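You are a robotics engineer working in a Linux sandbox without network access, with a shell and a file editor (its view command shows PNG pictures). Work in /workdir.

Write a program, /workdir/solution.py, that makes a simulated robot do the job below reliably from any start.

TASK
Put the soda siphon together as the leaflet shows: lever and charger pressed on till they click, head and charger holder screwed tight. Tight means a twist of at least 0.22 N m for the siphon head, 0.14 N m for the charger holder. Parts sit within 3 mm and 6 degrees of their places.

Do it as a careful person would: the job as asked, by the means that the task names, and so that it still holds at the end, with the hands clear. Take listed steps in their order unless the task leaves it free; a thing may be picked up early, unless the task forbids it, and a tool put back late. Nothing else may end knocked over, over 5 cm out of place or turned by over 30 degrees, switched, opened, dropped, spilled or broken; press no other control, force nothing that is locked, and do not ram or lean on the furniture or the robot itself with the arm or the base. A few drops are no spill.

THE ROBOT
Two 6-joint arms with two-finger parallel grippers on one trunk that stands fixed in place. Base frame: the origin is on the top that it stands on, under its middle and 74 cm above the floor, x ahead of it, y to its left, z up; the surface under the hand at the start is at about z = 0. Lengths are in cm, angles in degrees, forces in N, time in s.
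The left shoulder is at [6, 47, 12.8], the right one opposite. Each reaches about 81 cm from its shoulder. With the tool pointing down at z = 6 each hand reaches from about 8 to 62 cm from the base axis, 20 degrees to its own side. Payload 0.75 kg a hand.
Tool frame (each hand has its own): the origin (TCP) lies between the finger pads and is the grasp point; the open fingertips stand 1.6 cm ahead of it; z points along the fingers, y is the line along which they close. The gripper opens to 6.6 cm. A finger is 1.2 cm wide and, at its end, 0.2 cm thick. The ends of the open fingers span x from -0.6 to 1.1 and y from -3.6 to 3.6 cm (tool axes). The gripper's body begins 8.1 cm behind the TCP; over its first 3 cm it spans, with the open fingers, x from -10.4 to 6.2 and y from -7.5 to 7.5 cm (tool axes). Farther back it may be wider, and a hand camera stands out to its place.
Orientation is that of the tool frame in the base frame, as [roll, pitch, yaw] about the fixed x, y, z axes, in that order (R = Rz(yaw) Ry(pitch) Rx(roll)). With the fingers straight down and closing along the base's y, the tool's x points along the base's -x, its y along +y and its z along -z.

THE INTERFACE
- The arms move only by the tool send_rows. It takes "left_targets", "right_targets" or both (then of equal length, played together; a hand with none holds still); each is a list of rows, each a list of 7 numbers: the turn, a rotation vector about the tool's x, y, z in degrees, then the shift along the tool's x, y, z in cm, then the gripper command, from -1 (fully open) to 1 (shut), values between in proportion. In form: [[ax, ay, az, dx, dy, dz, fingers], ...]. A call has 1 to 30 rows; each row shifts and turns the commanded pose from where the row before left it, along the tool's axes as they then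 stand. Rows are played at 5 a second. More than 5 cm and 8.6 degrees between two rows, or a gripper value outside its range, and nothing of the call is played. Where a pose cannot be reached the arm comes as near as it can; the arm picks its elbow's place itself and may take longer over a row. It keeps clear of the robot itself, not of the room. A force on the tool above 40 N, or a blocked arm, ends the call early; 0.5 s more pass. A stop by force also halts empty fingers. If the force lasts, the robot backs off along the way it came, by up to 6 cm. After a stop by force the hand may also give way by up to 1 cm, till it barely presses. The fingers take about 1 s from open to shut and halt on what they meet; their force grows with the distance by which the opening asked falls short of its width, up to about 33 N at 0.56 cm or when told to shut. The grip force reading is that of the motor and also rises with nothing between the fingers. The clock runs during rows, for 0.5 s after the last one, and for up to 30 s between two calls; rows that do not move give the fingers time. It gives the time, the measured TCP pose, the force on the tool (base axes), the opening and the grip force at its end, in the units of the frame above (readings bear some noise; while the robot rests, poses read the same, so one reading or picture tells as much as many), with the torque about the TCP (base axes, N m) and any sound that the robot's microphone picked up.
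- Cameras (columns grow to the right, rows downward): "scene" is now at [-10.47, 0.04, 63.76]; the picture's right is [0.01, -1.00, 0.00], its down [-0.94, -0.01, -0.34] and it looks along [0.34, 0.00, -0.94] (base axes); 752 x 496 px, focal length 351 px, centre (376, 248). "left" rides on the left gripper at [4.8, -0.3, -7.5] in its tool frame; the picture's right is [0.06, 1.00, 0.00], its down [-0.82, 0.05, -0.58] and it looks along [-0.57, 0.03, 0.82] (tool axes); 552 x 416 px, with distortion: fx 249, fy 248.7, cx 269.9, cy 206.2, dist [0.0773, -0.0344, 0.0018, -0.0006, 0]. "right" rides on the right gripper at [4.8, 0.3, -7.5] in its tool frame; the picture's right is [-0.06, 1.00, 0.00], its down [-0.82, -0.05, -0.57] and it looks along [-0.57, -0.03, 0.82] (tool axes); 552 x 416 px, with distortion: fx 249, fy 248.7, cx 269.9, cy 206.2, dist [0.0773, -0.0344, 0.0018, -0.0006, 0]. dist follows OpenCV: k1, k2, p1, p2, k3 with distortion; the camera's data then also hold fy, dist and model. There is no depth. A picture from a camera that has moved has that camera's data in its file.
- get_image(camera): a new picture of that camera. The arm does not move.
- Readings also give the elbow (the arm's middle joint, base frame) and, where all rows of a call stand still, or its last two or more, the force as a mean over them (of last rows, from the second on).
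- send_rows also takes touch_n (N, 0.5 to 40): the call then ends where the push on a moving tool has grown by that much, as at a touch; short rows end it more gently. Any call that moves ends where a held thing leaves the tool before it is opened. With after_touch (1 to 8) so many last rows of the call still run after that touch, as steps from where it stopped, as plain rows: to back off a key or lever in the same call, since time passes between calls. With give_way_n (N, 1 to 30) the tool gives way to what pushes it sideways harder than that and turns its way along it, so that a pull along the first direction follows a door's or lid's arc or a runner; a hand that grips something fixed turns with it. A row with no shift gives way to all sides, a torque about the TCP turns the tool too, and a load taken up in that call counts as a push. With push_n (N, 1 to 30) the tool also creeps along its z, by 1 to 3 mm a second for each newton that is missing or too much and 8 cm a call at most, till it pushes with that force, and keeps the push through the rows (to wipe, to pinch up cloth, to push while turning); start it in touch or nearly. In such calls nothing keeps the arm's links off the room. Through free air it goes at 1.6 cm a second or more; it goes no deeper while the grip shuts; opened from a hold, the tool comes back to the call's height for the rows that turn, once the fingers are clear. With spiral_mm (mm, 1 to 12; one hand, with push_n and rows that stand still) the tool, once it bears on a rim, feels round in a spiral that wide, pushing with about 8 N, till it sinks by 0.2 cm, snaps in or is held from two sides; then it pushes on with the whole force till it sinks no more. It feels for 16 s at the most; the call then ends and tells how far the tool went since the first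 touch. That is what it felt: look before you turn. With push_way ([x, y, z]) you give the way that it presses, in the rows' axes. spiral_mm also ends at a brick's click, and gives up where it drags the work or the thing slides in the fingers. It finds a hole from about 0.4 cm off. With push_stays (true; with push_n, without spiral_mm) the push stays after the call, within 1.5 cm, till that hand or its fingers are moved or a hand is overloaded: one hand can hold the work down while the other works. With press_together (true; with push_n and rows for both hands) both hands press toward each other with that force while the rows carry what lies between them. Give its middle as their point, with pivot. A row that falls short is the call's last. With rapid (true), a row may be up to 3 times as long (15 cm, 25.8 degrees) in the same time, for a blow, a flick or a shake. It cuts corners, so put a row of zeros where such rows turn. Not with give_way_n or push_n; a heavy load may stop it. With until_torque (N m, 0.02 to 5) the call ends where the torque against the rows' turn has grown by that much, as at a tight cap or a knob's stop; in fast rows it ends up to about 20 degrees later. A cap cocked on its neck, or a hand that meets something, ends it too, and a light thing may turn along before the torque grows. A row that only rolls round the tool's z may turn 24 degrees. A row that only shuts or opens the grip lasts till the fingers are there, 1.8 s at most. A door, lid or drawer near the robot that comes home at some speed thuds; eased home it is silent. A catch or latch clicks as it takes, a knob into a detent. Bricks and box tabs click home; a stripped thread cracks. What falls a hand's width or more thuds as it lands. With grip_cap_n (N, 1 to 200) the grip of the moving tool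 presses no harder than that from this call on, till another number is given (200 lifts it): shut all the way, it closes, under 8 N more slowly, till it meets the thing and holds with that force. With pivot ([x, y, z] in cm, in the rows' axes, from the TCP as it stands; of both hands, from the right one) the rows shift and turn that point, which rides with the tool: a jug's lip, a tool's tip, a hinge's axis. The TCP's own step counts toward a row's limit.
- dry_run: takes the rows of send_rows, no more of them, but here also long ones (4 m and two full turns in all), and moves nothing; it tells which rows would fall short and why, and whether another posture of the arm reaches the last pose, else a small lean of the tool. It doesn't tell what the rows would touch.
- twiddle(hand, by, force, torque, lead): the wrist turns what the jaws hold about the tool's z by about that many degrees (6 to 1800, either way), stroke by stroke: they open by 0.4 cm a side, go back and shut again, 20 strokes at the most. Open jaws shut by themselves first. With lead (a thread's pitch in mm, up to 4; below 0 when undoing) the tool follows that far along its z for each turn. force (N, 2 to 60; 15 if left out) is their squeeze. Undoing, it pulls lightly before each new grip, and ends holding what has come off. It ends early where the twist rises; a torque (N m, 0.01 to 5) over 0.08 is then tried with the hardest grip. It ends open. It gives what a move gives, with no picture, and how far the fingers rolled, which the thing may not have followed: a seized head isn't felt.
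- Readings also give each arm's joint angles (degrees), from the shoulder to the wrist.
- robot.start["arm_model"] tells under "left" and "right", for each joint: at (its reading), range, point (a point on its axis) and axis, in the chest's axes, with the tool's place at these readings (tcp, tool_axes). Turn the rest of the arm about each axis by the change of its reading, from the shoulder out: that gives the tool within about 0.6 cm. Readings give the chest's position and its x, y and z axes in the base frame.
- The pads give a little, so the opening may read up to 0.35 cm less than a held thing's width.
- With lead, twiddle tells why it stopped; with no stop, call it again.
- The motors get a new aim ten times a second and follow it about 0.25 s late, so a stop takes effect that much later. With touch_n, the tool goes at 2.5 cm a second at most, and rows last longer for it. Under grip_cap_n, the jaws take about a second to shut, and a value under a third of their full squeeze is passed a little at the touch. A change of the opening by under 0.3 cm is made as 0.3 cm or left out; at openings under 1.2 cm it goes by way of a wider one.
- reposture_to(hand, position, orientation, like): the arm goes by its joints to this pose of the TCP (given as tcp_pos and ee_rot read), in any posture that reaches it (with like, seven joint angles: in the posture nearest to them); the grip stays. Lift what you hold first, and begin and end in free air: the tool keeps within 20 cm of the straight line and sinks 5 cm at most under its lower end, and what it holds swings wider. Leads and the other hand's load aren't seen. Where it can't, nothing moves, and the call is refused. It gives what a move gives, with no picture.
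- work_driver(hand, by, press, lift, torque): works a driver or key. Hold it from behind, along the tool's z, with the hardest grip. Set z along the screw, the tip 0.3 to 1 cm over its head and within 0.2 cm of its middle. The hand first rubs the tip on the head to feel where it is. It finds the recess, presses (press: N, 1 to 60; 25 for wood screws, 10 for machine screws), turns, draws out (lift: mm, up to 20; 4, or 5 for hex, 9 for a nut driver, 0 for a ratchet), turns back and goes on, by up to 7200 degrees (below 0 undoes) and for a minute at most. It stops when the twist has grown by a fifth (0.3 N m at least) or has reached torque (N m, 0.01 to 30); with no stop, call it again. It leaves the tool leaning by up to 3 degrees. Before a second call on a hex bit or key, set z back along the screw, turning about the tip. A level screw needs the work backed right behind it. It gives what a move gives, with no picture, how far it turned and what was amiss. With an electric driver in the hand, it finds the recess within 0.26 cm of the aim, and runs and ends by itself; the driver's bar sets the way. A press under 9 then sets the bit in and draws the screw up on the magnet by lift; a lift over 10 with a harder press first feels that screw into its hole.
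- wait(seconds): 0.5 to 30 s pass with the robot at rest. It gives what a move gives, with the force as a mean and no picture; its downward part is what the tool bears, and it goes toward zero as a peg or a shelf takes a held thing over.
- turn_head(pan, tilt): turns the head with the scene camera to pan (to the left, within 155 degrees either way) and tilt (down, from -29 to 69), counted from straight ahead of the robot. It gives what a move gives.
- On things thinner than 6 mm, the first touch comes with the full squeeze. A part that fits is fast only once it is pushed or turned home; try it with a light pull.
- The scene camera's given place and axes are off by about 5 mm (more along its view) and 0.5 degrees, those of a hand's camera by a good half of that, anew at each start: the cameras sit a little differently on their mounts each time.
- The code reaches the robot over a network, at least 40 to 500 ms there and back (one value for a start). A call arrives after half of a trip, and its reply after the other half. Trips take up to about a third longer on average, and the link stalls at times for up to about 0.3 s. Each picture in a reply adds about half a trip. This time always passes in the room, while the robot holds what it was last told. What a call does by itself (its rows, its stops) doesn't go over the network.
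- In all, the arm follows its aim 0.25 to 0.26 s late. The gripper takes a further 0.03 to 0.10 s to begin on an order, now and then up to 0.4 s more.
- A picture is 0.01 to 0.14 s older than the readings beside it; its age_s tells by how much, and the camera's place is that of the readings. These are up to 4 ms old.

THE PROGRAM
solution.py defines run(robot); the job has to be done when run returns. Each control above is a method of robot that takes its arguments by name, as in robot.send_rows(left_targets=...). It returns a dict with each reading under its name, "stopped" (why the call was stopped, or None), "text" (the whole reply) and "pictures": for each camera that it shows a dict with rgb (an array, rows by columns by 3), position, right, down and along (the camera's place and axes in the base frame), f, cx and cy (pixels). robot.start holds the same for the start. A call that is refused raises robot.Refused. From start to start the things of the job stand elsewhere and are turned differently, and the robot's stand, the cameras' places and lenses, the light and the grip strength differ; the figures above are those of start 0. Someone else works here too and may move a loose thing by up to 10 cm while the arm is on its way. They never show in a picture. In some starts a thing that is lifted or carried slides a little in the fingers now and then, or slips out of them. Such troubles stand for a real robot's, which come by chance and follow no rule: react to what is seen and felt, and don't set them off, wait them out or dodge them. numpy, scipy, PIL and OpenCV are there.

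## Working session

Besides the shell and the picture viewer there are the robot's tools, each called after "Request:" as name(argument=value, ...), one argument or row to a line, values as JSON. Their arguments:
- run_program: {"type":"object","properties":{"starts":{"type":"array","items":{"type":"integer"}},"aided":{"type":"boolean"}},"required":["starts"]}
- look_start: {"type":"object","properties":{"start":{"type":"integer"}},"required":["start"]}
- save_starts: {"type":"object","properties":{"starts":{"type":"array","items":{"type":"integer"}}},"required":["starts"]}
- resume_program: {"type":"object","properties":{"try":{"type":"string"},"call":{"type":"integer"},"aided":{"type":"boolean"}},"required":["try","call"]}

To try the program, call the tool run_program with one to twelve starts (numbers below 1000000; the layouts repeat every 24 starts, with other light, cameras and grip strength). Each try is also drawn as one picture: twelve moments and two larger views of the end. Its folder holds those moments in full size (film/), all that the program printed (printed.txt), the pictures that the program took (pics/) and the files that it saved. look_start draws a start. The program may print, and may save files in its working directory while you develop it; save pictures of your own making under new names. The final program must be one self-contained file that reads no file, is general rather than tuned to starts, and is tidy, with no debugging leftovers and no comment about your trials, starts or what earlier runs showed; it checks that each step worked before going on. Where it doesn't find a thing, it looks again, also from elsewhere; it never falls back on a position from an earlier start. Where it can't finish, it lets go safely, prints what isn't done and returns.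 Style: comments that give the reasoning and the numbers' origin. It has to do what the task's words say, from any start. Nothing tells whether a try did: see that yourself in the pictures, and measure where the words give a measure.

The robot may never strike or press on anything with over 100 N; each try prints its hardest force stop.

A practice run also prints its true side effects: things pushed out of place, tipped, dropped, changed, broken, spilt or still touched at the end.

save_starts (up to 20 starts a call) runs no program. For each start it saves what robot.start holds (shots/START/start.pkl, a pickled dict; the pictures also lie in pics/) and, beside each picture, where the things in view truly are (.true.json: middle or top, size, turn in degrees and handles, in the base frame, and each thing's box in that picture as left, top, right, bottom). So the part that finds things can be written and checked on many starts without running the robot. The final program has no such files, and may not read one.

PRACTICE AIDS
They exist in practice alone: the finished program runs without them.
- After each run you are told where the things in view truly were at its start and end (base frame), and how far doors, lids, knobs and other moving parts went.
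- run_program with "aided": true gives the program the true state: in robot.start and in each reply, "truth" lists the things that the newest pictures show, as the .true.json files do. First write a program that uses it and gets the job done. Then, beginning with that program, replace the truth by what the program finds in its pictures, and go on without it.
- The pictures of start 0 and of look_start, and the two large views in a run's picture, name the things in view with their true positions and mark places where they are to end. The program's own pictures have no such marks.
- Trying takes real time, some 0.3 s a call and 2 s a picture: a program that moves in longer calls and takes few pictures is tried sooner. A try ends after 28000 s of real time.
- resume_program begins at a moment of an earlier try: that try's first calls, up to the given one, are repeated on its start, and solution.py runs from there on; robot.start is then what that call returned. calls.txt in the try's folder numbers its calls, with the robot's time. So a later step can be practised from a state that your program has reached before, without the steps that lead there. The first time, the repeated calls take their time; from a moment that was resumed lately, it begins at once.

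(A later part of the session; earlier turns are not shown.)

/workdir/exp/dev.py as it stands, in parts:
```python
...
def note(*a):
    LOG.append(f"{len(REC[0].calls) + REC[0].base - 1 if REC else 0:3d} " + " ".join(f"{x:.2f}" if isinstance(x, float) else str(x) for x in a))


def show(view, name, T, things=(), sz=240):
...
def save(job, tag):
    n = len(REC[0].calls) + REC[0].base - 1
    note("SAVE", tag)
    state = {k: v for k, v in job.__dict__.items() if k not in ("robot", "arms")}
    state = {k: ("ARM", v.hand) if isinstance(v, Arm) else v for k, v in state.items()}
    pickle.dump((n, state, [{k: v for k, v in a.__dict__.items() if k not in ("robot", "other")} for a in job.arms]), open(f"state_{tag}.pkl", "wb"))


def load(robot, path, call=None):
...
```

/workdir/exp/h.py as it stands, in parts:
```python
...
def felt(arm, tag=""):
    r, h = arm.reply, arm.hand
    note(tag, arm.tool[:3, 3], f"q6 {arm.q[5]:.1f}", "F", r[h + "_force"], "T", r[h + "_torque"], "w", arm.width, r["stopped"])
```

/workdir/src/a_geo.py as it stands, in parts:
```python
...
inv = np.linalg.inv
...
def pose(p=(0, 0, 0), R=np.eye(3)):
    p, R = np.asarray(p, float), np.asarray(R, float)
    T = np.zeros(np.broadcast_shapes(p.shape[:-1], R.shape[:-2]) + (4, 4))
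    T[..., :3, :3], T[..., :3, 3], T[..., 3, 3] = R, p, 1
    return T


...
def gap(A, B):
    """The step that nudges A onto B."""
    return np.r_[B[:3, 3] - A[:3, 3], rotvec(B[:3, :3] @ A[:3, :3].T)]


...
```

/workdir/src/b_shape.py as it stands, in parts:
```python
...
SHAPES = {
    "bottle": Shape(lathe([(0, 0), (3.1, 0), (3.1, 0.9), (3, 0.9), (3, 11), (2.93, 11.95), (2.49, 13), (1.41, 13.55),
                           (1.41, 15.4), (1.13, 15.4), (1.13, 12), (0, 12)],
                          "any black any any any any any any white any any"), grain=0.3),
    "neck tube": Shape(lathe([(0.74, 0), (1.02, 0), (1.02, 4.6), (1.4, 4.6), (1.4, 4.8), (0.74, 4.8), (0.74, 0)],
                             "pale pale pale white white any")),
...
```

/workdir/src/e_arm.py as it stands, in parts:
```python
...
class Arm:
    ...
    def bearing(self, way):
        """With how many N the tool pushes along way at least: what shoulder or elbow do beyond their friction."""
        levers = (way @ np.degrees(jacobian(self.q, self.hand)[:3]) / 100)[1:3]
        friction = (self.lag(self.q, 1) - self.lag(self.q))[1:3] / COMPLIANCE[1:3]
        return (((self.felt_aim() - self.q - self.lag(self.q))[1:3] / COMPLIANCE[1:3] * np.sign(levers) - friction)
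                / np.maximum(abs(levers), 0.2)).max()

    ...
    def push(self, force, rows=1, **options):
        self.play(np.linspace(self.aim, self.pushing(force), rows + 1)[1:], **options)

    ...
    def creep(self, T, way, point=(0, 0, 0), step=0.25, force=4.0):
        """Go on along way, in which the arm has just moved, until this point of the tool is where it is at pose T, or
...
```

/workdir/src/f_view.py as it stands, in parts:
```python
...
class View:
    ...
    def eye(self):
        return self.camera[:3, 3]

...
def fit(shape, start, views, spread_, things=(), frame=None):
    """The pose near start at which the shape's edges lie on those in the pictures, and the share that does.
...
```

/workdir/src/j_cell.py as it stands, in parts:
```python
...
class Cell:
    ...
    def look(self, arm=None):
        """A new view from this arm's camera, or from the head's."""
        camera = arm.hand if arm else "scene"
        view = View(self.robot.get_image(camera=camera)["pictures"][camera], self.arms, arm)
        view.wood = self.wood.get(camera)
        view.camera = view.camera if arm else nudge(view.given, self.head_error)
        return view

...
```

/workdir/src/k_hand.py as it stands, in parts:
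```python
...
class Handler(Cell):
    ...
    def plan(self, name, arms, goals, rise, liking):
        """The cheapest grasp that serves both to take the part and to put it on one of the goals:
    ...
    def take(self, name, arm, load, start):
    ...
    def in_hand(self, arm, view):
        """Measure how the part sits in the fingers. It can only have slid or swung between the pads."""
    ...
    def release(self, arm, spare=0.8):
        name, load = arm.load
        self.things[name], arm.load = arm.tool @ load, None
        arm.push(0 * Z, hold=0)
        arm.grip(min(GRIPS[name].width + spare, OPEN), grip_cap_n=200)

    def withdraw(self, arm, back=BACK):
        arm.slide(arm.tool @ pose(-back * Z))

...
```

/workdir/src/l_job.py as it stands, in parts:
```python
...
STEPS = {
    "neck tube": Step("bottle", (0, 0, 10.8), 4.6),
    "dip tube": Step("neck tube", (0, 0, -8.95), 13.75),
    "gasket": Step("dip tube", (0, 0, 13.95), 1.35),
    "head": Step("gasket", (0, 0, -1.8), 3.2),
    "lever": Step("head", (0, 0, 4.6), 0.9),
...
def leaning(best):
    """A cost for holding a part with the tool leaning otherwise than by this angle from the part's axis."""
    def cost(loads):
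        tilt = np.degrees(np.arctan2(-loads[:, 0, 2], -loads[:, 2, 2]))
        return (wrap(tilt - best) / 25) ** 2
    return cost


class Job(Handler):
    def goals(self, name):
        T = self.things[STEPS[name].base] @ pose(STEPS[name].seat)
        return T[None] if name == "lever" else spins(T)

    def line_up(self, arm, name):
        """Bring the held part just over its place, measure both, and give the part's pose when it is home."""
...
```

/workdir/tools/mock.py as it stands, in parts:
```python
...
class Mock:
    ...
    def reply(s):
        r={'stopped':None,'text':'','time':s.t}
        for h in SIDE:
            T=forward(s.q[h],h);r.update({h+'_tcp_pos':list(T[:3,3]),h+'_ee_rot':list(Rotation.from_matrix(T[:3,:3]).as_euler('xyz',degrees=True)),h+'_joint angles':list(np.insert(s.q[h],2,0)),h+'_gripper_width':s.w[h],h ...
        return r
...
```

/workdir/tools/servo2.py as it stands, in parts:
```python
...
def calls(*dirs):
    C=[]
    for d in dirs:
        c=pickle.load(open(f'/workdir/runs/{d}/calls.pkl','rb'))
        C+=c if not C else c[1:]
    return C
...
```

```bash
cd /workdir && cat src/k_hand.py src/l_job.py exp/dev.py exp/h.py exp/m6.py tools/build.sh
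```

```text
# ---------------------------------------------------------------- taking and putting

def opening_for(name):
    return min(GRIPS[name].width + 1.6, OPEN)


class Handler(Cell):
    def places(self, arm, name, load, goals, rise):
        """Joint angles and costs for bringing the part, held like this, straight down onto each goal."""
        return postures(arm, from_above(goals @ inv(load), rise, 0.7), without(self.things, name), 0.2,
                        opening=GRIPS[name].width + 0.8, load=(name, load), near=["table", "bottle"] + self.fitted)

    def plan(self, name, arms, goals, rise, liking):
        """The cheapest grasp that serves both to take the part and to put it on one of the goals:
        cost, arm, the part's pose in the tool's frame, joint angles before the grasp."""
        T, best = self.things[name], (np.inf, None, None, None)
        tools = grasps(name, T)
        loads = inv(tools) @ T
        for arm in arms:
            starts, costs = postures(arm, from_behind(tools), without(self.things, name),
                                     opening=opening_for(name), load=None, near=["table"])
            costs, known = costs + liking(loads), {}
            for k in np.argsort(costs):
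                if costs[k] < best[0]:
                    key = tuple(loads[k, :3, 2].round(2)) if name in ROUND else k   # a round part's turn is all one
                    if key not in known:
                        known[key] = self.places(arm, name, loads[k], goals, rise)[1].min()
                    if costs[k] + known[key] < best[0]:
                        best = costs[k] + known[key], arm, loads[k], starts[k]
        return best

    def take(self, name, arm, load, start):
        grip, views = GRIPS[name], []
        arm.opening = opening_for(name)
        arm.travel(start, self.things)
        for back in (2.2, 0.6):
            views.append(self.look(arm))
            if not self.confirm(name, views):
                raise Setback(f"the {name} is not where it was")
            arm.slide(self.things[name] @ inv(load) @ pose(-back * Z), free=True)
        arm.creep(self.things[name] @ inv(load), arm.tool[:3, 2])
        load = inv(arm.tool) @ self.things[name]
        load[1, 3] -= apply(load, np.array(grip.point))[1]   # the fingers centre it
        arm.grip(0, grip_cap_n=grip.force)
        note("grip", name, arm.width, arm.reply[arm.hand + "_grasp_force"])
        if abs(arm.width - grip.width + 0.15) > 0.4:
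            raise Setback(f"the fingers missed the {name}")
        arm.load = name, load
        lifted = self.things.pop(name)
        arm.slide(pose((3.8 if name == "dip tube" else 2) * Z) @ arm.tool, 0.8)
        self.in_hand(arm, self.look(arm))

    def in_hand(self, arm, view):
        """Measure how the part sits in the fingers. It can only have slid or swung between the pads."""
        name, load = arm.load
        frame = view.tool @ pose((PAD_X, 0, TIP - GRIPS[name].depth))
        T, share = fit(SHAPES[name], view.tool @ load, [view], (0.1, 0.04, 0.1, 0.7, 2, 0.7), frame=frame)
        note("in hand", name, share, gap(inv(frame) @ view.tool @ load, inv(frame) @ T))
        show(view, name, T)
        if share > SURE:
            arm.load = name, inv(view.tool) @ T

    def release(self, arm, spare=0.8):
        name, load = arm.load
        self.things[name], arm.load = arm.tool @ load, None
        arm.push(0 * Z, hold=0)
        arm.grip(min(GRIPS[name].width + spare, OPEN), grip_cap_n=200)

    def withdraw(self, arm, back=BACK):
        arm.slide(arm.tool @ pose(-back * Z))

    def carry(self, arm, goals, rise):
        """Bring the held part over the best of the goals, and tell which that is."""
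        name, load = arm.load
        starts, costs = self.places(arm, name, load, goals, rise)
        k = (costs + 0.03 * norm((starts - arm.q) * PACE, axis=1)).argmin()
        if costs[k] == np.inf:
            raise Setback(f"the {name} cannot be put down the way it is held")
        arm.travel(starts[k], self.things)
        return goals[k]

    def put(self, arm, goals):
        """Set the held part down on the table."""
        name, goal = arm.load[0], self.carry(arm, goals, 2.5)
        self.in_hand(arm, self.look(arm))
        arm.approach(pose(-0.1 * Z) @ goal @ inv(arm.load[1]), -Z, 0.7, force=2)
        self.release(arm, 1.6)
        self.things[name] = goal
        self.withdraw(arm)
        if not self.confirm(name, [self.look(arm)]):
            raise Setback(f"the {name} does not stand where it was put")


# ---------------------------------------------------------------- the job

# Each step: the part that it goes on, where it ends in that part's frame, and how far above that it first meets it.
Step = namedtuple("Step", "base seat entry")
STEPS = {
    "neck tube": Step("bottle", (0, 0, 10.8), 4.6),
    "dip tube": Step("neck tube", (0, 0, -8.95), 13.75),
    "gasket": Step("dip tube", (0, 0, 13.95), 1.35),
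    "head": Step("gasket", (0, 0, -1.8), 3.2),
    "lever": Step("head", (0, 0, 4.6), 0.9),
    "charger": Step("head", (SOCKET, 0, 3.6), 1.1),
    "holder": Step("charger", (0, 0, 0), 6.5),
}


def leaning(best):
    """A cost for holding a part with the tool leaning otherwise than by this angle from the part's axis."""
    def cost(loads):
        tilt = np.degrees(np.arctan2(-loads[:, 0, 2], -loads[:, 2, 2]))
        return (wrap(tilt - best) / 25) ** 2
    return cost


class Job(Handler):
    def goals(self, name):
        T = self.things[STEPS[name].base] @ pose(STEPS[name].seat)
        return T[None] if name == "lever" else spins(T)

    def line_up(self, arm, name):
        """Bring the held part just over its place, measure both, and give the part's pose when it is home."""
        step, views = STEPS[name], []
        goal = self.carry(arm, self.goals(name), step.entry + 2.5)
        home = inv(self.things[step.base]) @ goal
        for aside, high in ((2.5, 2.5), (-2.5, 2.5), (0, 1.2)):
            arm.slide(pose((step.entry + high) * Z) @ self.things[step.base] @ home @ inv(arm.load[1]) @ pose(aside * Y))
            views.append(self.look(arm))
            self.in_hand(arm, views[-1])
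            views[-1].held = [(SHAPES[name], views[-1].tool @ arm.load[1])]
            T, share = fit(SHAPES[step.base], self.things[step.base], views,
                           (0.25, 0.25, 0.1, 0.01, 0.01, 0.01 if step.base in ROUND else 4),
                           list(without(self.things, step.base).items()))
            note("target", step.base, share, gap(self.things[step.base], T))
            show(views[-1], step.base, T, list(without(self.things, step.base).items()))
            if share < SURE:
                raise Setback(f"the {step.base} is not where it was")
            self.update(step.base, T)
        return self.things[step.base] @ home

    def lower(self, arm, goal, start, end, **options):
        """Straighten the part at height start over its goal, lower it to height end, and tell where it has got to."""
        tool = goal @ inv(arm.load[1])
        arm.slide(pose(start * Z) @ tool, 0.4)
        arm.settle(pose(start * Z) @ tool, arm.load[1][:3, 3])
        note("hover", gap(goal, arm.tool @ arm.load[1]))
        arm.slide(pose(end * Z) @ tool, 0.35, learn=0, **options)
        note("down", gap(goal, arm.tool @ arm.load[1]), arm.reply["stopped"], arm.reply[arm.hand + "_force"])
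        return (arm.tool @ arm.load[1] - goal)[2, 3]

    def drop_in(self, name, end):
        cost, arm, load, start = self.plan(name, self.arms, self.goals(name), STEPS[name].entry + 2.5, leaning(0))
        note("plan", name, cost, arm.hand, start, load[:3, 2])
        self.park(arm.other)
        self.take(name, arm, load, start)
        goal = self.line_up(arm, name)
        self.lower(arm, goal, STEPS[name].entry + 0.4, end)
        show(self.look(arm), name, arm.tool @ arm.load[1])
        self.release(arm)
        self.things[name] = goal
        self.fitted.append(name)
        self.withdraw(arm, 4)
        view = self.look(arm)
        self.confirm(name, [view])
        show(view, name, self.things[name], list(without(self.things, name).items()))

    def move_bottle(self, spot):
        goals = spins(pose(spot))
        cost, arm, load, start = self.plan("bottle", self.arms, goals, 2.5, leaning(0))
        note("plan", cost, arm.hand, start)
        self.take("bottle", arm, load, start)
        self.put(arm, goals)


import pickle, os, traceback
np.set_printoptions(precision=2, suppress=True, linewidth=200)
LOG, SHOWN, REC = [], [], []


def note(*a):
    LOG.append(f"{len(REC[0].calls) + REC[0].base - 1 if REC else 0:3d} " + " ".join(f"{x:.2f}" if isinstance(x, float) else str(x) for x in a))


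def show(view, name, T, things=(), sz=240):
    shape = SHAPES[name]
    held, view.held = view.held, [h for h in view.held if h[0] is not shape]
    P, u, n, l, p = view.outline(shape, T, things)
    view.held = held
    H, W = view.rgb.shape[:2]
    w = u if len(u) > 5 and name != "bottle" else view.project(apply(T, shape.mid[shape.mid[:, 2] > shape.mid[:, 2].max() - 3]))
    lo, hi = np.clip(w.min(0), 0, [W, H]), np.clip(w.max(0), 0, [W, H])
    c, k = (lo + hi) / 2, sz / ((hi - lo).max() * 1.3 + 30)
    A = np.array([[k, 0, sz / 2 - k * c[0]], [0, k, sz / 2 - k * c[1]]])
    im = cv2.warpAffine(view.rgb[..., ::-1], A, (sz, sz), flags=cv2.INTER_CUBIC)
    if len(u):
        off, sure = view.edges(u, n, p, 1.5)
        for q, g in zip(u @ A[:, :2].T + A[:, 2], sure * ramp(abs(off), 1.6, .6)):
            cv2.circle(im, tuple((q * 16).astype(int)), 12, (0, 255, 0) if g > .4 else (255, 0, 255), -1, cv2.LINE_AA, 4)
    label = f"{len(REC[0].calls) + REC[0].base - 1 if REC else 0} {name}"
    cv2.putText(im, label, (3, 13), 0, 0.45, (0, 0, 0), 3); cv2.putText(im, label, (3, 13), 0, 0.45, (0, 255, 255), 1)
    SHOWN.append(im)


class Rec:
    def __init__(s, robot):
        s._r = robot; s.start = robot.start; s.Refused = robot.Refused; s.calls = [('start', {}, robot.start)]; s.base = 0; REC[:] = [s]

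    def __getattr__(s, n):
        f = getattr(s._r, n)
        def g(**k):
            r = f(**k); s.calls.append((n, k, r))
            odd = [l for l in r.get("text", "").split("\n") if l and not l.startswith(("time", "left", "right", "chest", "head pan", "picture"))]
            if odd and n != "get_image":
                note("TEXT", odd, [k for k in r if not k.startswith(("time", "left", "right", "chest", "head pan", "picture", "text", "stopped"))])
            return r
        return g

    def dump(s):
        pickle.dump(s.calls, open('calls.pkl', 'wb'))
        open('log.txt', 'w').write("\n".join(LOG) + "\n")
        for k in range(0, len(SHOWN), 32):
            ims = SHOWN[k:k + 32]
            ims += [ims[0] * 0] * (-len(ims) % 8)
            cv2.imwrite(f'shown{k // 32}.png', np.concatenate([np.concatenate(ims[j:j + 8], 1) for j in range(0, len(ims), 8)]))


def save(job, tag):
    n = len(REC[0].calls) + REC[0].base - 1
    note("SAVE", tag)
    state = {k: v for k, v in job.__dict__.items() if k not in ("robot", "arms")}
    state = {k: ("ARM", v.hand) if isinstance(v, Arm) else v for k, v in state.items()}
    pickle.dump((n, state, [{k: v for k, v in a.__dict__.items() if k not in ("robot", "other")} for a in job.arms]), open(f"state_{tag}.pkl", "wb"))


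def load(robot, path, call=None):
    n, state, arms = pickle.load(open(path, "rb"))
    job = Job.__new__(Job)
    job.robot, job.arms = robot, tuple(Arm.__new__(Arm) for _ in arms)
    for a, d, o in zip(job.arms, arms, job.arms[::-1]):
        a.__dict__.update({'readings': 1, **d}, robot=robot, other=o)
    job.__dict__.update({k: job.arms[v[1] == "right"] if isinstance(v, tuple) and len(v) == 2 and isinstance(v[0], str) and v[0] == "ARM" else v for k, v in state.items()})
    robot.base = call or n
    if call:
        for a in job.arms:
            a.read(robot.start)
            a.aim, a.readings = a.felt_aim(), 1
    return job


def run(robot):
    robot = Rec(robot)
    try:
        main(robot)
    except Exception:
        note(traceback.format_exc())
        print(traceback.format_exc()[-400:])
    finally:
        robot.dump()

SOLIDS["work"] = [post(6.4, 14, 21), post(14, 24, 60)]
FLANK = Shape(lathe([(3, 0.9), (3, 11)], "teal"), grain=0.3)
SHAPES["flank"] = FLANK


def hold(self, arm):
    azimuth, tilt, high = np.mgrid[0:360:10, 70:91:10, 6.5:10.1:1].reshape(3, -1)
    loads = inv(pose(high[:, None] * Z, aimed(azimuth, tilt)) @ pose(-0.6 * Z))
    bottle = pose(self.things["bottle"][:3, 3])
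    things = {**without(self.things, "bottle", *self.fitted), "work": bottle}
    starts, costs = postures(arm, from_behind(bottle @ inv(loads), 6), things, opening=OPEN, load=None)
    k = costs.argmin()
    note("hold", arm.hand, costs[k], azimuth[k], tilt[k], high[k], starts[k], (costs < 99).sum())
    arm.opening = OPEN
    arm.travel(starts[k], self.things)
    note("at", arm.q, starts[k])
    for back in (3.5, 0):
        view = self.look(arm)
        frame = pose(bottle[:3, 3], rot(azimuth[k] * Z))
        T, share = fit(FLANK, bottle, [view], (0.05, 0.4, 0.01, 0.01, 0.01, 0.01), frame=frame)
        note("flank", share, gap(bottle, T))
        show(view, "flank", T)
        bottle = T
        arm.slide(bottle @ inv(loads[k]) @ pose(-back * Z), 0.6)
    arm.grip(0, grip_cap_n=200)
    note("held", arm.width, arm.reply[arm.hand + "_grasp_force"], gap(arm.tool, bottle @ inv(loads[k])))


def felt(arm, tag=""):
    r, h = arm.reply, arm.hand
    note(tag, arm.tool[:3, 3], f"q6 {arm.q[5]:.1f}", "F", r[h + "_force"], "T", r[h + "_torque"], "w", arm.width, r["stopped"])



def main(robot):
    job = load(robot, "/workdir/runs/017_start5/state_tight.pkl", 358)
    left, arm = job.arms
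    left.opening, arm.opening = 0, 3.17
    job.fitted = ["head"]
    for n in ("neck tube", "dip tube", "gasket"):
        job.things.pop(n)
    job.things["head"] = pose((21.03, -5.72, 14.18), rot(-43 * Z))
    job.things["bottle"] = pose((21.03, -5.72, 0))
    name = "lever"
    job.things[name] = pose((6.6, 1.2, 0)) @ job.things[name]
    cost, arm, ld, start = job.plan(name, [arm], job.goals(name), STEPS[name].entry + 2.5, leaning(0))
    note("plan", name, cost, start, ld[:3, 2])
    job.take(name, arm, ld, start)
    goal = job.line_up(arm, name)
    save(job, "over")
    tool = goal @ inv(arm.load[1])
    left_ = arm.creep(pose(-0.3 * Z) @ tool, -Z, arm.load[1][:3, 3])
    note("left", left_, (arm.tool @ arm.load[1])[:3, 3], job.things["head"][:3, 3])
    job.in_hand(arm, job.look(arm))
    save(job, "on")
    for f in range(4, 31, 2):
        arm.push(-f * Z)
        felt(arm, f"push {f} {arm.bearing(-Z):.1f}")
    job.in_hand(arm, job.look(arm))
    job.release(arm)
    job.withdraw(arm, 4)
    view = job.look(arm)
    T, share = fit(SHAPES[name], job.things[name], [view], (0.1, 0.1, 0.2, 2, 2, 2))
    H, share2 = fit(SHAPES["head"], job.things["head"], [view], (0.1, 0.1, 0.1, 0.1, 0.1, 2), [(name, T)])
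    note("end", share, share2, gap(np.eye(4), inv(H) @ T))
    show(view, name, T)
    show(view, "head", H, [(name, T)])
    job.things[name], job.things["head"] = T, H
    job.fitted.append(name)
    save(job, "lever")
#!/bin/bash
# usage: build.sh [extra files]
cd /workdir; cat src/*.py "$@" > solution.py; python3 -m py_compile solution.py && wc -l solution.py
```

View /workdir/start0/pics/000_scene.png

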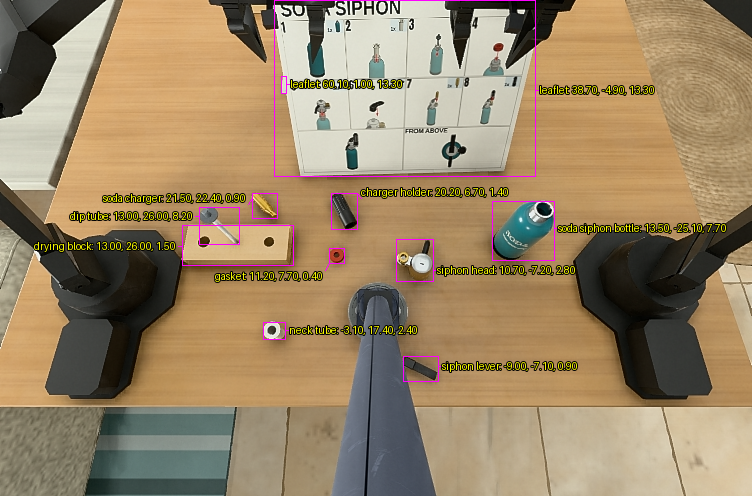

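```bash
cd /workdir && cat runs/022_start5/log.txt | tail -50; ls runs/022_start5; tail -20 runs/022_start5/calls.txt; cat exp/m2.py exp/m3.py exp/m4.py exp/m5.py; cat tools/off.py tools/lib.py tools/maps.py tools/mock.py tools/t_plan.py
```

```text
358 plan lever 2.14 [ 73.18 -29.16 149.18  -4.52  59.15 -22.63] [-0. -0. -1.]
360 confirm lever 0.74 [ 0.13 -0.04  0.02 -0.    0.    1.15]
362 confirm lever 0.75 [-0.02  0.01 -0.06 -0.   -0.   -0.1 ]
364    creep [-0.    0.01 -0.3 ] 0.01 [ 0.06 -0.07 -0.23] 0.39
365    creep [ 0.02  0.   -0.04] 0.00 [-0.01 -0.05 -0.21] 2.57
366 grip lever 1.50 33.50
368 in hand lever 0.62 [ 0.05  0.07 -0.05 -0.22  1.   -0.  ]
371 in hand lever 0.57 [ 0.01  0.    0.   -0.04 -0.09 -0.02]
371 target head 0.61 [ 0.09 -0.41  0.03  0.    0.   -4.36]
373 in hand lever 0.67 [-0.01  0.    0.01 -0.14  0.04 -0.06]
373 target head 0.67 [-0.01  0.    0.03  0.   -0.    0.11]
375 in hand lever 0.69 [-0.    0.    0.01 -0.04 -0.04  0.01]
375 target head 0.66 [ 0.01  0.    0.    0.   -0.   -0.03]
375 SAVE over
376    creep [ 0.08 -0.13 -2.1 ] 0.00 [-0.16 -0.13  0.18] -0.05
377    creep [-0.07 -0.2  -1.87] 0.00 [-0.44 -0.02  0.22] -0.48
378    creep [-0.04 -0.13 -1.43] 0.00 [-0.2  -0.11  0.23] -0.92
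379    creep [ 0.04 -0.02 -0.91] 0.00 [ 0.15 -0.27  0.26] -0.59
380    creep [-0.03 -0.01 -0.75] 0.01 [ 0.14 -0.27  0.32] -0.59
381    creep [-0.05 -0.01 -0.55] 0.00 [ 0.1  -0.28  0.34] -0.90
382    creep [-0.04 -0.03 -0.4 ] 0.03 [-0.11 -0.24  0.35] 4.33
383    creep [-0.04 -0.01 -0.4 ] 0.19 [-0.51 -0.08  0.36] 6.14
384    creep [-0.03  0.   -0.39] 0.36 [-0.75  0.01  0.32] 7.81
384 left 0.39 [21.14 -6.13 18.94] [21.11 -6.13 14.24]
385 in hand lever 0.65 [ 0.03  0.   -0.03 -0.06  0.03 -0.07]
385 SAVE on
386 push 4 9.8 [21.44 -5.98 20.7 ] q6 26.2 F [-2.6, -7.0, 8.4] T [0.26, -0.01, 0.01] w 1.50 None
387 push 6 10.8 [21.43 -5.99 20.7 ] q6 26.2 F [1.2, 0.1, 14.6] T [0.06, 0.22, -0.03] w 1.50 None
388 push 8 15.0 [21.43 -5.97 20.69] q6 26.2 F [-1.0, -0.8, 19.4] T [-0.06, 0.18, -0.04] w 1.50 None
389 push 10 17.6 [21.44 -5.97 20.68] q6 26.2 F [-0.2, -3.9, 19.7] T [0.05, 0.14, -0.02] w 1.50 None
390 push 12 19.6 [21.45 -5.97 20.67] q6 26.2 F [1.3, -0.9, 23.9] T [-0.02, 0.3, 0.0] w 1.50 None
391 TEXT ['heard: snap'] ['heard']
391 push 14 22.8 [21.44 -5.94 20.6 ] q6 26.2 F [-0.6, -3.5, 26.0] T [-0.12, 0.13, -0.01] w 1.50 None
392 push 16 28.3 [21.44 -5.95 20.59] q6 26.2 F [1.6, 4.3, 35.4] T [-0.37, 0.44, -0.04] w 1.50 None
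393 push 18 30.1 [21.45 -5.95 20.59] q6 26.2 F [2.1, 4.8, 39.1] T [-0.5, 0.64, -0.07] w 1.50 None
394 TEXT ['heard: pop', 'stops so far: 1, the hardest at 41 N', 'stopped in row 2 (right hand): the force on the tool passed its limit at 41 N (the readings are from after the stop); the commanded pose is now the measured one'] ['heard', 'stops so far']
394 Traceback (most recent call last):
  File "solution.py", line 1512, in run
    main(robot)
    ~~~~^^^^^^^
  File "solution.py", line 1575, in main
    arm.push(-f * Z)
    ~~~~~~~~^^^^^^^^
  File "solution.py", line 581, in push
    self.play(np.linspace(self.aim, self.pushing(force), rows + 1)[1:], **options)
    ~~~~~~~~~^^^^^^^^^^^^^^^^^^^^^^^^^^^^^^^^^^^^^^^^^^^^^^^^^^^^^^^^^^^^^^^^^^^^^
  File "solution.py", line 560, in play
    raise Setback(f"the {self.hand} arm was stopped: {reply['stopped']}")
<run_path>.Setback: the right arm was stopped: stopped in row 2 (right hand): the force on the tool passed its limit at 41 N (the readings are from after the stop); the commanded pose is now the measured one

calls.pkl
calls.txt
film
film.png
log.txt
pics
printed.txt
shown0.png
solution.py
state_on.pkl
state_over.pkl
375 740.6 s get_image
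376 742.3 s send_rows
377 743.7 s send_rows
378 745.1 s send_rows
379 746.5 s send_rows
380 747.9 s send_rows
381 749.3 s send_rows
382 750.7 s send_rows
383 752.1 s send_rows
384 753.5 s send_rows
385 753.8 s get_image
386 755.3 s send_rows
387 756.8 s send_rows
388 758.2 s send_rows
389 759.5 s send_rows
390 760.9 s send_rows
391 762.2 s send_rows
392 763.6 s send_rows
393 765.0 s send_rows
394 766.0 s send_rows

SOLIDS["work"] = [post(6.4, 14, 21), post(14, 24, 60)]
FLANK = Shape(lathe([(3, 0.9), (3, 11)], "teal"), grain=0.3)
SHAPES["flank"] = FLANK


def hold(self, arm):
    azimuth, tilt, high = np.mgrid[0:360:10, 70:91:10, 6.5:10.1:1].reshape(3, -1)
    loads = inv(pose(high[:, None] * Z, aimed(azimuth, tilt)) @ pose(-0.6 * Z))
    bottle = pose(self.things["bottle"][:3, 3])
    things = {**without(self.things, "bottle"), "work": bottle}
    starts, costs = postures(arm, from_behind(bottle @ inv(loads), 6), things, opening=OPEN, load=None)
    k = costs.argmin()
    note("hold", arm.hand, costs[k], azimuth[k], tilt[k], high[k], starts[k], (costs < 99).sum())
    arm.opening = OPEN
    arm.travel(starts[k], self.things)
    note("at", arm.q, starts[k])
    for back in (3.5, 0):
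        view = self.look(arm)
        frame = pose(bottle[:3, 3], rot(azimuth[k] * Z))
        T, share = fit(FLANK, bottle, [view], (0.05, 0.4, 0.01, 0.01, 0.01, 0.01), frame=frame)
        note("flank", share, gap(bottle, T))
        show(view, "flank", T)
        bottle = T
        arm.slide(bottle @ inv(loads[k]) @ pose(-back * Z), 0.6)
        arm.settle(bottle @ inv(loads[k]) @ pose(-back * Z), within=0.1, tries=2)
    arm.grip(0, grip_cap_n=200)
    note("held", arm.width, arm.reply[arm.hand + "_grasp_force"], gap(arm.tool, bottle @ inv(loads[k])))


def felt(arm, tag=""):
    r, h = arm.reply, arm.hand
    note(tag, arm.tool[:3, 3], f"q6 {arm.q[5]:.1f}", "F", r[h + "_force"], "T", r[h + "_torque"], "w", arm.width, r["stopped"])


def main(robot):
    job = load(robot, "/workdir/runs/013_start5/state_gas.pkl")
    left, right = job.arms
    note({k: v[:3, 3] for k, v in job.things.items()})
    job.park(left)
    hold(job, left)
    save(job, "hold")
    name = "head"
    cost, arm, ld, start = job.plan(name, [right], job.goals(name), STEPS[name].entry + 2.5, leaning(0))
    note("plan", name, cost, start, ld[:3, 2])
    job.take(name, arm, ld, start)
    goal = job.line_up(arm, name)
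    job.lower(arm, goal, STEPS[name].entry + 0.4, 2.2)
    save(job, "over")
    for z in np.arange(2.0, -0.7, -0.2):
        arm.slide(pose(z * Z) @ goal @ inv(arm.load[1]), 0.2, learn=0)
        felt(arm, f"z {z:.1f} head {(arm.tool @ arm.load[1])[2, 3]:.2f}")
        if (arm.tool @ arm.load[1] - goal)[2, 3] - z > 0.6:
            break
    view = job.look(arm)
    job.in_hand(arm, view)
    save(job, "on")
    print(robot.calls[-2][2]["text"])

def main(robot):
    job = load(robot, "/workdir/runs/014_start5/state_on.pkl")
    left, arm = job.arms
    name = "head"
    arm.aim = arm.felt_aim()
    job.release(arm, 1.2)
    job.withdraw(arm, 4)
    T = pose(job.things[name][:3, 3], rot(heading(job.things[name][:3, 0]) * Z))
    for stroke in range(9):
        tools = T @ pose((0, 0, 1.7), aimed(np.array([135.0, -45]), 0)) @ pose(-TIP * Z)
        q = arm.joints(tools, 1)
        k = q[:, 5].argmin() if q[:, 5].min() > -168 else q[:, 5].argmax()
        ld = inv(tools[k]) @ T
        up = arm.joints(pose(4.0 * Z) @ tools[k], 1)
        arm.follow(between(arm.q, up, eased(int(abs(up - arm.q).max() / 6) + 2)), free=True)
        view = job.look(arm)
        T2, share = fit(SHAPES[name], T, [view], (0.15, 0.15, 0.15, 1, 1, 8))
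        note("seen", share, gap(T, T2), T2[:3, 3], T2[:3, 2], heading(T2[:3, 0]))
        show(view, name, T2)
        T = pose(T2[:3, 3], rot(heading(T2[:3, 0]) * Z))
        if arm.approach(T @ inv(ld), -Z, 0.8) > 0.2:
            break
        arm.grip(0, grip_cap_n=200)
        felt(arm, "gripped")
        start, turned, done = arm.tool, 0, False
        most = 168 - arm.q[5]
        most = min(most, 180 * round(most / 180 + 0.2))
        arm.push(-3 * Z, hold=0)
        while turned < most - 1:
            step = min(30, most - turned)
            arm.play(arm.aim + np.outer(np.arange(1, 7) / 6, [0, 0, 0, 0, 0, step]), until_torque=0.15)
            turned += step
            felt(arm, f"turned {turned:.0f}")
            if arm.reply["stopped"] or abs(arm.reply["right_torque"][2]) > 0.2:
                done = True
                break
        T = pose(T[:2, 3].tolist() + [(arm.tool @ inv(start) @ T)[2, 3]], rot(heading((arm.tool @ inv(start) @ T)[:3, 0]) * Z))
        job.things[name] = T
        if done:
            break
        arm.push(0 * Z, hold=0)
        arm.grip(5.3)
        arm.slide(pose(4 * Z) @ arm.tool)
    save(job, "tight")
    print(arm.reply["stopped"])

def main(robot):
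    job = load(robot, "/workdir/runs/014_start5/state_hold.pkl")
    left, arm = job.arms
    q0 = arm.joints(pose((17, -1, 22), aimed(60, 0)), 1)
    arm.travel(q0, job.things)
    base = arm.aim.copy()
    out = []
    def go(tag, d, rows=3, n=1):
        a = arm.aim
        arm.play(list(between(a, base + d, np.arange(1, n + 1) / n)) + [base + d] * (rows - 1))
        out.append((tag, d, arm.q.copy(), arm.reply))
    for k in range(3):
        go("creep", np.zeros(6))
    s = np.r_[np.arange(1, 13), np.arange(11, -13, -1), np.arange(-11, 1)] * 0.15
    for v in s:
        go("all", v * np.array([0.5, 1.5, -1, 0.5, 1, 1]))
    for n in (1, 4, 10):
        for v in (1, -1, 1):
            go(f"big{n}", v * np.array([1.5, 2.5, -3, 1.5, 2, 3]) * (0.5 if n == 1 else 1), 1, n)
            go("creep", out[-1][1], 1)
            go("creep", out[-1][1], 4)
    pickle.dump((base, out), open("stair.pkl", "wb"))

def main(robot):
    job = load(robot, "/workdir/runs/017_start5/state_tight.pkl", 321)
    left, arm = job.arms
    for k in range(34):
        arm.play([arm.aim + [0, 0, 0, 0, 0, 3 if k < 3 else 1]])
        note(f"aim {arm.aim[5]:.1f} q6 {arm.q[5]:.2f}", arm.reply["right_torque"][2], "left", left.reply["left_torque"][2], left.reply["left_ee_rot"])
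    view = job.look(arm)
import sys;sys.path.insert(0,'/workdir/tools')
from lib import *
_n,_s=note,show
exec(open('/workdir/exp/dev.py').read());note,show=_n,_s
class Dummy: pass
def state(path): return load(Dummy(),'/workdir/runs/'+path)
class Replay:
    """gives back the recorded replies in order"""
    class Refused(Exception): pass
    def __init__(s,d,first=0):
        s.C=pickle.load(open(f'/workdir/runs/{d}/calls.pkl','rb'));s.k=first;s.start=s.C[first][2]
    def __getattr__(s,n):
        def g(**k):
            s.k+=1;assert s.C[s.k][0]==n,(s.k,n,s.C[s.k][0]);return s.C[s.k][2]
        return g
def at(job,d,k):
    """put the job's arms where they were at recorded call k, and take that picture if it is one"""
    R=Replay(d,k-1);job.robot=R
    for a in job.arms: a.robot=R;a.read([c[2] for c in R.C[:k+1] if 'left_tcp_pos' in c[2]][-1])
    if R.C[k][0]=='get_image':
        c=R.C[k][1]['camera'];return job.look(None if c=='scene' else job.arms[c=='right'])
import sys,pickle,json,glob,time,os
_R='/workdir/'
for _f in sorted(glob.glob(_R+'src/*.py')): exec(compile(open(_f).read(),_f,'exec'))
def note(*a):pass
def show(*a,**k):pass
sys.path.insert(0,_R+'tools')
from sheet import sheet
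np.set_printoptions(precision=2,suppress=True,linewidth=200)
def overlay(view,items,things=(),box_=None,sz=None,gain=1.):
    """items: (shape,T)"""
    O=[view.outline(s,T,things) for s,T in items]
    H,W=view.rgb.shape[:2];A=np.array([[1.,0,0],[0,1,0]]);size=(W,H)
    if sz:
        u=np.concatenate([view.project(apply(T,s.mid[::7])) for s,T in items]);lo=np.clip(u.min(0),0,[W,H]);hi=np.clip(u.max(0),0,[W,H]);c=(lo+hi)/2;k=sz/((hi-lo).max()*1.15+24)
        A=np.array([[k,0,sz/2-k*c[0]],[0,k,sz/2-k*c[1]]]);size=(sz,sz)
    im=cv2.warpAffine(view.rgb[...,::-1],A,size,flags=cv2.INTER_CUBIC);im=(255*(im/255)**(1/gain)).astype(np.uint8)
    for P,u,n,l,p in O:
        if not len(u): continue
        off,sure=view.edges(u,n,p,1.5)
        for q,g in zip(u@A[:,:2].T+A[:,2],sure*ramp(abs(off),1.6,.6)): cv2.circle(im,tuple((q*16).astype(int)),14,(0,255,0) if g>.4 else (255,0,255),-1,cv2.LINE_AA,4)
    return im
import sys;sys.path.insert(0,'/workdir/tools')
from t_plan import *
COL={'bottle':(160,140,0),'neck tube':(170,170,170),'dip tube':(90,90,90),'gasket':(0,0,255),'head':(200,0,200),'lever':(0,150,0),'charger':(0,190,230),'holder':(0,0,0),'block':(170,210,230),'leaflet':(255,200,200)}
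def draw(things,title,marks=(),k=3.7):
    W,H=int(86*k),int(58*k);im=np.full((H,W,3),255,np.uint8);f=lambda p:np.c_[W/2-p[:,1]*k,(40-p[:,0])*k].astype(np.int32)
    for n in sorted(things,key=lambda n:n not in('block','leaflet')):
        cv2.fillConvexPoly(im,cv2.convexHull(f(apply(things[n],SHAPES[n].mid))),COL[n])
    cv2.circle(im,tuple(f(np.zeros((1,3)))[0].tolist()),int(5*k),(120,80,80),-1)
    for y in(47,-47):
        for r in (10.4,44,50): cv2.circle(im,tuple(f(np.array([[6,y,0.]]))[0].tolist()),int(r*k),(190,190,190),1)
    for p,c in marks: cv2.circle(im,tuple(f(np.array([p],float))[0].tolist()),int(3.1*k),c,2)
    cv2.putText(im,title,(3,14),0,.5,(0,0,0));cv2.rectangle(im,(0,0),(W-1,H-1),(0,0,0));return im
if __name__=='__main__':
    L=[layout(s).things for s in range(24)];pickle.dump(L,open('view/layouts.pkl','wb'))
    I=[draw(t,str(s)) for s,t in enumerate(L)]
    cv2.imwrite('view/a.png',np.concatenate([np.concatenate(I[j:j+6],1) for j in range(0,24,6)]))
"""kinematic stand-in for the robot: checks rows, plays them ideally"""
from lib import *
class Mock:
    class Refused(Exception): pass
    def __init__(s,start,verbose=False):
        s.start=start;s.t=0;s.n=0;s.q={h:np.delete(start[h+'_joint angles'],2) for h in SIDE};s.w={h:6.6 for h in SIDE}
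        s.cmd={h:forward(s.q[h]+Arm.lag(type('A',(),{'hand':h}),s.q[h],0),h) for h in SIDE};s.qc=dict(s.q);s.trace=[];s.pics=0
    def reply(s):
        r={'stopped':None,'text':'','time':s.t}
        for h in SIDE:
            T=forward(s.q[h],h);r.update({h+'_tcp_pos':list(T[:3,3]),h+'_ee_rot':list(Rotation.from_matrix(T[:3,:3]).as_euler('xyz',degrees=True)),h+'_joint angles':list(np.insert(s.q[h],2,0)),h+'_gripper_width':s.w[h],h+'_torque':[0,0,0],h+'_force':[0,0,0],h+'_grasp_force':0})
        return r
    def send_rows(s,**k):
        s.n+=1
        for h in SIDE:
            rows=k.get(h+'_targets')
            if not rows: continue
            assert len(rows)<=30
            for r in rows:
                assert norm(r[:3])<=8.6 and norm(r[3:6])<=5 and abs(r[6])<=1,r
                s.cmd[h]=s.cmd[h]@pose(r[3:6],rot(r[:3]));c=[backward(s.cmd[h],h,b) for b in(1,-1)];q=min(c,key=lambda q:abs(q-s.qc[h]).max())
                if abs(q[4])>3: assert abs(q-s.qc[h]).max()<30,(h,q,s.qc[h]);s.qc[h]=q
                lag=lambda sl:Arm.lag(type('A',(),{'hand':h}),s.qc[h],sl);s.q[h]=np.clip(s.q[h],s.qc[h]-lag(1),s.qc[h]-lag(-1));s.w[h]=(1-r[6])*3.3;s.trace.append((h,s.q[h]))
            s.t+=len(rows)*.2+1
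        return s.reply()
    def dry_run(s,**k): return {'text':'every row is in reach'}
    def turn_head(s,**k): return s.reply()
    def wait(s,**k): return s.reply()
    def get_image(s,camera):
        s.pics+=1;p=dict(s.start['pictures'][camera])
        if camera!='scene':
            T=forward(s.q[camera],camera)@inv(forward(np.delete(s.start[camera+'_joint angles'],2),camera))@given_pose(p);p.update(position=T[:3,3],right=T[:3,0],down=T[:3,1],along=T[:3,2])
        return {'pictures':{camera:p}}
import sys;sys.path.insert(0,'/workdir/tools')
from t_find import *
from mock import Mock
def layout(s):
    m=Mock(pickle.load(open(f'shots/{s}/start.pkl','rb')));c=Cell(m)
    scene=c.look();scene.wood=np.median(scene.table_colours(),0);c.things['leaflet'],sh=find_leaflet(scene)
    for o in json.load(open(f'shots/{s}/pics/000_scene.true.json'))['things']+EXTRA.get(s%24,[]):
        n=NAMES.get(o['name'],o['name'])
        if n!='leaflet': c.things[n]=true_pose(n,o)
    if 'block' not in c.things:
        o=[o for o in json.load(open(f'shots/{s}/pics/000_scene.true.json'))['things'] if o['name']=='dip tube'][0];c.things['block']=true_pose('block',o)
    for a in c.arms:
        side=SIDE[a.hand];a.q=a.joints(pose((27, 44 * side, 29), aimed(-20 * side, 0)), 1)
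    return c
EXTRA={18:[dict(name='lever',centre=[-8.9,1,.9],yaw=-145)]}
if __name__=='__main__':
  for s in range(24):
    c=layout(s);out=f'{s:2d}'
    for n,g in GRIPS.items():
        if n not in c.things: out+=f' {n} missing';continue
        tl=grasps(n,c.things[n]);out+=' |'+n[:4]
        for a in c.arms:
            q,cost=postures(a,from_behind(tl),without(c.things,n),opening=min(g.width+1.6,6.6),near=('table',))
            t=tilt_of(tl)[cost<99];out+=' '+(f'{t[abs(t).argmin()]:3.0f}' if len(t) else '  -')
    print(out)
```

```bash
cd /workdir && python3 - <<'E'
import pickle
C=pickle.load(open('runs/022_start5/calls.pkl','rb'))
for c in C[-4:]:
    r=c[2];print(r['right_tcp_pos'],r['right_force'],r.get('heard'),r['right_gripper_width'])
print(C[-1][2]['text'])
E
cat > exp/m7.py <<'E'


def main(robot):
    job = load(robot, "/workdir/runs/022_start5/state_on.pkl", 391)
    left, arm = job.arms
    left.opening, arm.opening = 0, 0
    name = "lever"
    job.release(arm)
    job.withdraw(arm, 4)
    view = job.look(arm)
    T, share = fit(SHAPES[name], job.things[name], [view], (0.1, 0.1, 0.2, 2, 2, 2))
    H, share2 = fit(SHAPES["head"], job.things["head"], [view], (0.1, 0.1, 0.1, 0.1, 0.1, 2), [(name, T)])
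    note("end", share, share2, gap(np.eye(4), inv(H) @ T))
    show(view, name, T)
    show(view, "head", H, [(name, T)])
    job.things[name], job.things["head"] = T, H
    job.fitted.append(name)
    save(job, "lever")
    name = "charger"
    cost, arm, ld, start = job.plan(name, [arm], job.goals(name), STEPS[name].entry + 2.5, leaning(-45))
    note("plan", name, cost, start, ld[:3, 2])
    job.take(name, arm, ld, start)
    goal = job.line_up(arm, name)
    save(job, "over")
    tool = goal @ inv(arm.load[1])
    left_ = arm.creep(pose(-0.6 * Z) @ tool, -Z, arm.load[1][:3, 3])
    note("left", left_, (arm.tool @ arm.load[1])[:3, 3], job.things["head"][:3, 3])
    job.in_hand(arm, job.look(arm))
    save(job, "on")
    for f in range(2, 22, 2):
        arm.push(-f * Z)
        felt(arm, f"push {f} {arm.bearing(-Z):.1f} {(arm.tool @ arm.load[1])[:3, 3]}")
        if arm.reply.get("heard") or arm.bearing(-Z) > 27:
            break
    job.in_hand(arm, job.look(arm))
    save(job, "pressed")
E
tools/build.sh exp/dev.py exp/h.py exp/m7.py
```

```text
[21.21, -5.18, 20.24] [-0.6, -3.5, 26.0] snap 1.5
[21.22, -5.19, 20.23] [1.6, 4.3, 35.4] None 1.5
[21.22, -5.19, 20.23] [2.1, 4.8, 39.1] None 1.5
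[21.2, -5.17, 20.23] [-0.8, -2.8, -0.8] pop 1.5
time: 766.0
left_tcp_pos: [21.36, -5.54, 7.95]
left_ee_rot: [161.3, 85.4, 91.0]
left_force: [-0.2, 0.6, 2.5]
left_torque: [0.49, 0.17, -0.09]
left_gripper_width: 6.09
left_grasp_force: 32.5
left_joint angles: [75.7, 30.3, 0.0, 120.6, 6.5, -56.6, -4.7]
left_elbow: [10.98, 27.4, 35.71]
right_tcp_pos: [21.2, -5.17, 20.23]
right_ee_rot: [-176.7, 4.1, -133.9]
right_force: [-0.8, -2.8, -0.8]
right_torque: [0.25, 0.04, 0.02]
right_gripper_width: 1.5
right_grasp_force: 33.3
right_joint angles: [72.2, 15.4, 0.0, 74.7, -4.7, 87.7, 26.3]
right_elbow: [10.2, -33.99, 40.21]
right joints allow a turn about the tool's z of: [140.0, -200.0]
chest position: [-0.01, -0.02, 12.82]
chest axes: [[1.0, 0.0, 0.0], [0.0, 1.0, 0.0], [0.0, 0.0, 1.0]]
head pan, tilt: [-0.1, 68.8]
heard: pop
stops so far: 1, the hardest at 41 N
stopped in row 2 (right hand): the force on the tool passed its limit at 41 N (the readings are from after the stop); the commanded pose is now the measured one
1587 solution.py
```

Request:
resume_program(
  try="022_start5",
  call=391,
)

```text
start 5: the program ran to its end; ended at 849 s after 43 calls; force stops 0; side effects: siphon bottle is still touched; siphon charger is still touched; picture: runs/023_start5/film.png
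truly, at the start (base frame, cm): soda siphon bottle middle [16.9, 3.2, 7.7], turned -120.0 degrees; neck tube middle [3.2, 24.8, 2.4], turned 27.0 degrees; dip tube middle [14.2, 25.0, 8.2], turned -98.0 degrees; gasket middle [3.6, 19.0, 0.4], turned -81.0 degrees; siphon head middle [12.6, -17.3, 2.8], turned -172.0 degrees; siphon lever middle [4.9, -31.0, 0.9], turned 4.0 degrees; soda charger middle [8.3, -7.4, 0.9], turned 52.0 degrees; charger holder middle [-2.5, -22.6, 1.4], turned 94.0 degrees; leaflet middle [38.1, -4.0, 13.3], turned -87.0 degrees; drying block middle [14.2, 25.0, 1.5], turned -98.0 degrees; leaflet middle [60.1, 1.0, 13.3], turned 90.0 degrees
truly, at the end (base frame, cm): soda siphon bottle middle [20.7, -6.1, 7.7], turned 165.0 degrees; siphon head middle [20.2, -8.4, 17.0], turned -47.0 degrees; siphon lever middle [22.4, -4.6, 19.7], turned -47.0 degrees; soda charger middle [23.0, -8.4, 22.1], turned -34.0 degrees; charger holder middle [-2.5, -22.6, 1.4], turned 94.0 degrees; leaflet middle [38.1, -4.0, 13.3], turned -87.0 degrees; drying block middle [14.2, 25.0, 1.5], turned -98.0 degrees
```

```bash
cd /workdir && cat runs/023_start5/log.txt
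```

```text
392 TEXT ['heard: pop'] ['heard']
395 end 0.71 0.71 [ 0.01 -0.02  4.86 -1.76  0.25  0.23]
395 SAVE lever
395 plan charger 2.70 [118.42   5.83 141.1   90.49 -47.7  -45.68] [ 0.61 -0.   -0.79]
398 confirm charger 0.57 [ 0.17  0.06  0.06 -0.    0.   -0.21]
400 confirm charger 0.53 [-0.15  0.08  0.01  0.   -0.    1.69]
402    creep [ 0.31  0.22 -0.44] 0.00 [-0.81 -0.1   0.12] 0.09
403    creep [ 0.2   0.14 -0.25] 0.00 [-0.9  -0.13  0.13] 0.14
404    creep [-0.04  0.06 -0.07] 0.00 [-0.89  0.03  0.14] -0.05
405 grip charger 1.67 33.00
407 in hand charger 0.60 [0.47 0.04 0.31 0.46 5.48 0.45]
412 in hand charger 0.55 [ 0.16 -0.01  0.12 -0.02  1.79 -0.05]
412 target head 0.73 [-0.04 -0.02 -0.01  0.   -0.    0.85]
414 in hand charger 0.58 [ 0.01  0.   -0.02  0.    0.05  0.02]
414 target head 0.72 [ 0.05 -0.    0.07  0.   -0.   -0.31]
416 in hand charger 0.58 [-0.01  0.01 -0.03 -0.07 -0.16 -0.04]
416 target head 0.71 [-0.01 -0.01 -0.03  0.   -0.    0.07]
416 SAVE over
417    creep [-0.27 -0.13 -3.17] 0.17 [-0.81  0.26  0.1 ] -0.23
418    creep [-0.29 -0.11 -2.82] 0.00 [-0.61  0.19  0.3 ] -0.63
419    creep [-0.15 -0.04 -2.22] 0.00 [-0.29 -0.05  0.37] -0.61
420    creep [ 0.02  0.01 -1.77] 0.00 [-0.04 -0.26  0.43] -0.13
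421    creep [-0.   -0.01 -1.76] 0.16 [-0.32 -0.07  0.45] 4.08
422    creep [ 0.   -0.02 -1.76] 0.33 [-0.54  0.08  0.46] 5.30
422 left 1.76 [23.45 -8.58 18.98] [21.11 -6.11 14.22]
423 in hand charger 0.56 [ 0.07  0.    0.01 -0.08  0.62 -0.05]
423 SAVE on
424 push 2 2.1 [23.39 -8.54 19.02] [24.15 -9.53 24.04] q6 95.2 F [-4.4, -5.8, -0.4] T [0.23, -0.29, -0.17] w 1.67 None
425 push 4 6.2 [23.4  -8.55 19.04] [24.2  -9.56 24.04] q6 95.0 F [2.9, 2.6, 11.8] T [-0.21, 0.18, 0.12] w 1.67 None
426 push 6 10.0 [23.43 -8.53 19.04] [24.27 -9.57 24.03] q6 94.9 F [-0.1, -1.5, 13.3] T [0.07, -0.09, -0.11] w 1.67 None
427 push 8 12.5 [23.42 -8.52 19.04] [24.32 -9.59 24.01] q6 94.7 F [3.0, 1.3, 19.7] T [-0.08, 0.1, 0.03] w 1.67 None
428 push 10 14.8 [23.41 -8.54 19.05] [24.36 -9.64 24.  ] q6 94.5 F [1.0, 0.1, 19.6] T [0.22, -0.12, -0.16] w 1.67 None
429 push 12 17.2 [23.31 -8.5  19.04] [24.33 -9.63 23.97] q6 94.2 F [3.7, 3.0, 25.0] T [-0.13, 0.21, 0.17] w 1.67 None
430 push 14 19.5 [23.24 -8.39 19.02] [24.33 -9.57 23.93] q6 94.2 F [3.3, -0.3, 24.4] T [0.22, -0.09, -0.1] w 1.67 None
431 push 16 21.6 [23.15 -8.3  19.  ] [24.31 -9.51 23.88] q6 94.0 F [2.2, 1.9, 27.7] T [0.06, 0.05, 0.05] w 1.67 None
432 push 18 23.0 [22.96 -8.13 18.94] [24.23 -9.39 23.79] q6 93.7 F [3.9, 2.5, 31.9] T [-0.05, 0.18, 0.15] w 1.67 None
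433 push 20 24.1 [22.49 -7.76 18.54] [23.93 -9.02 23.33] q6 93.3 F [-0.9, 2.6, 28.2] T [0.1, -0.01, 0.01] w 1.63 None
434 in hand charger 0.13 [ 0.06  0.   -0.04  0.01 -0.35  0.01]
434 SAVE pressed
```

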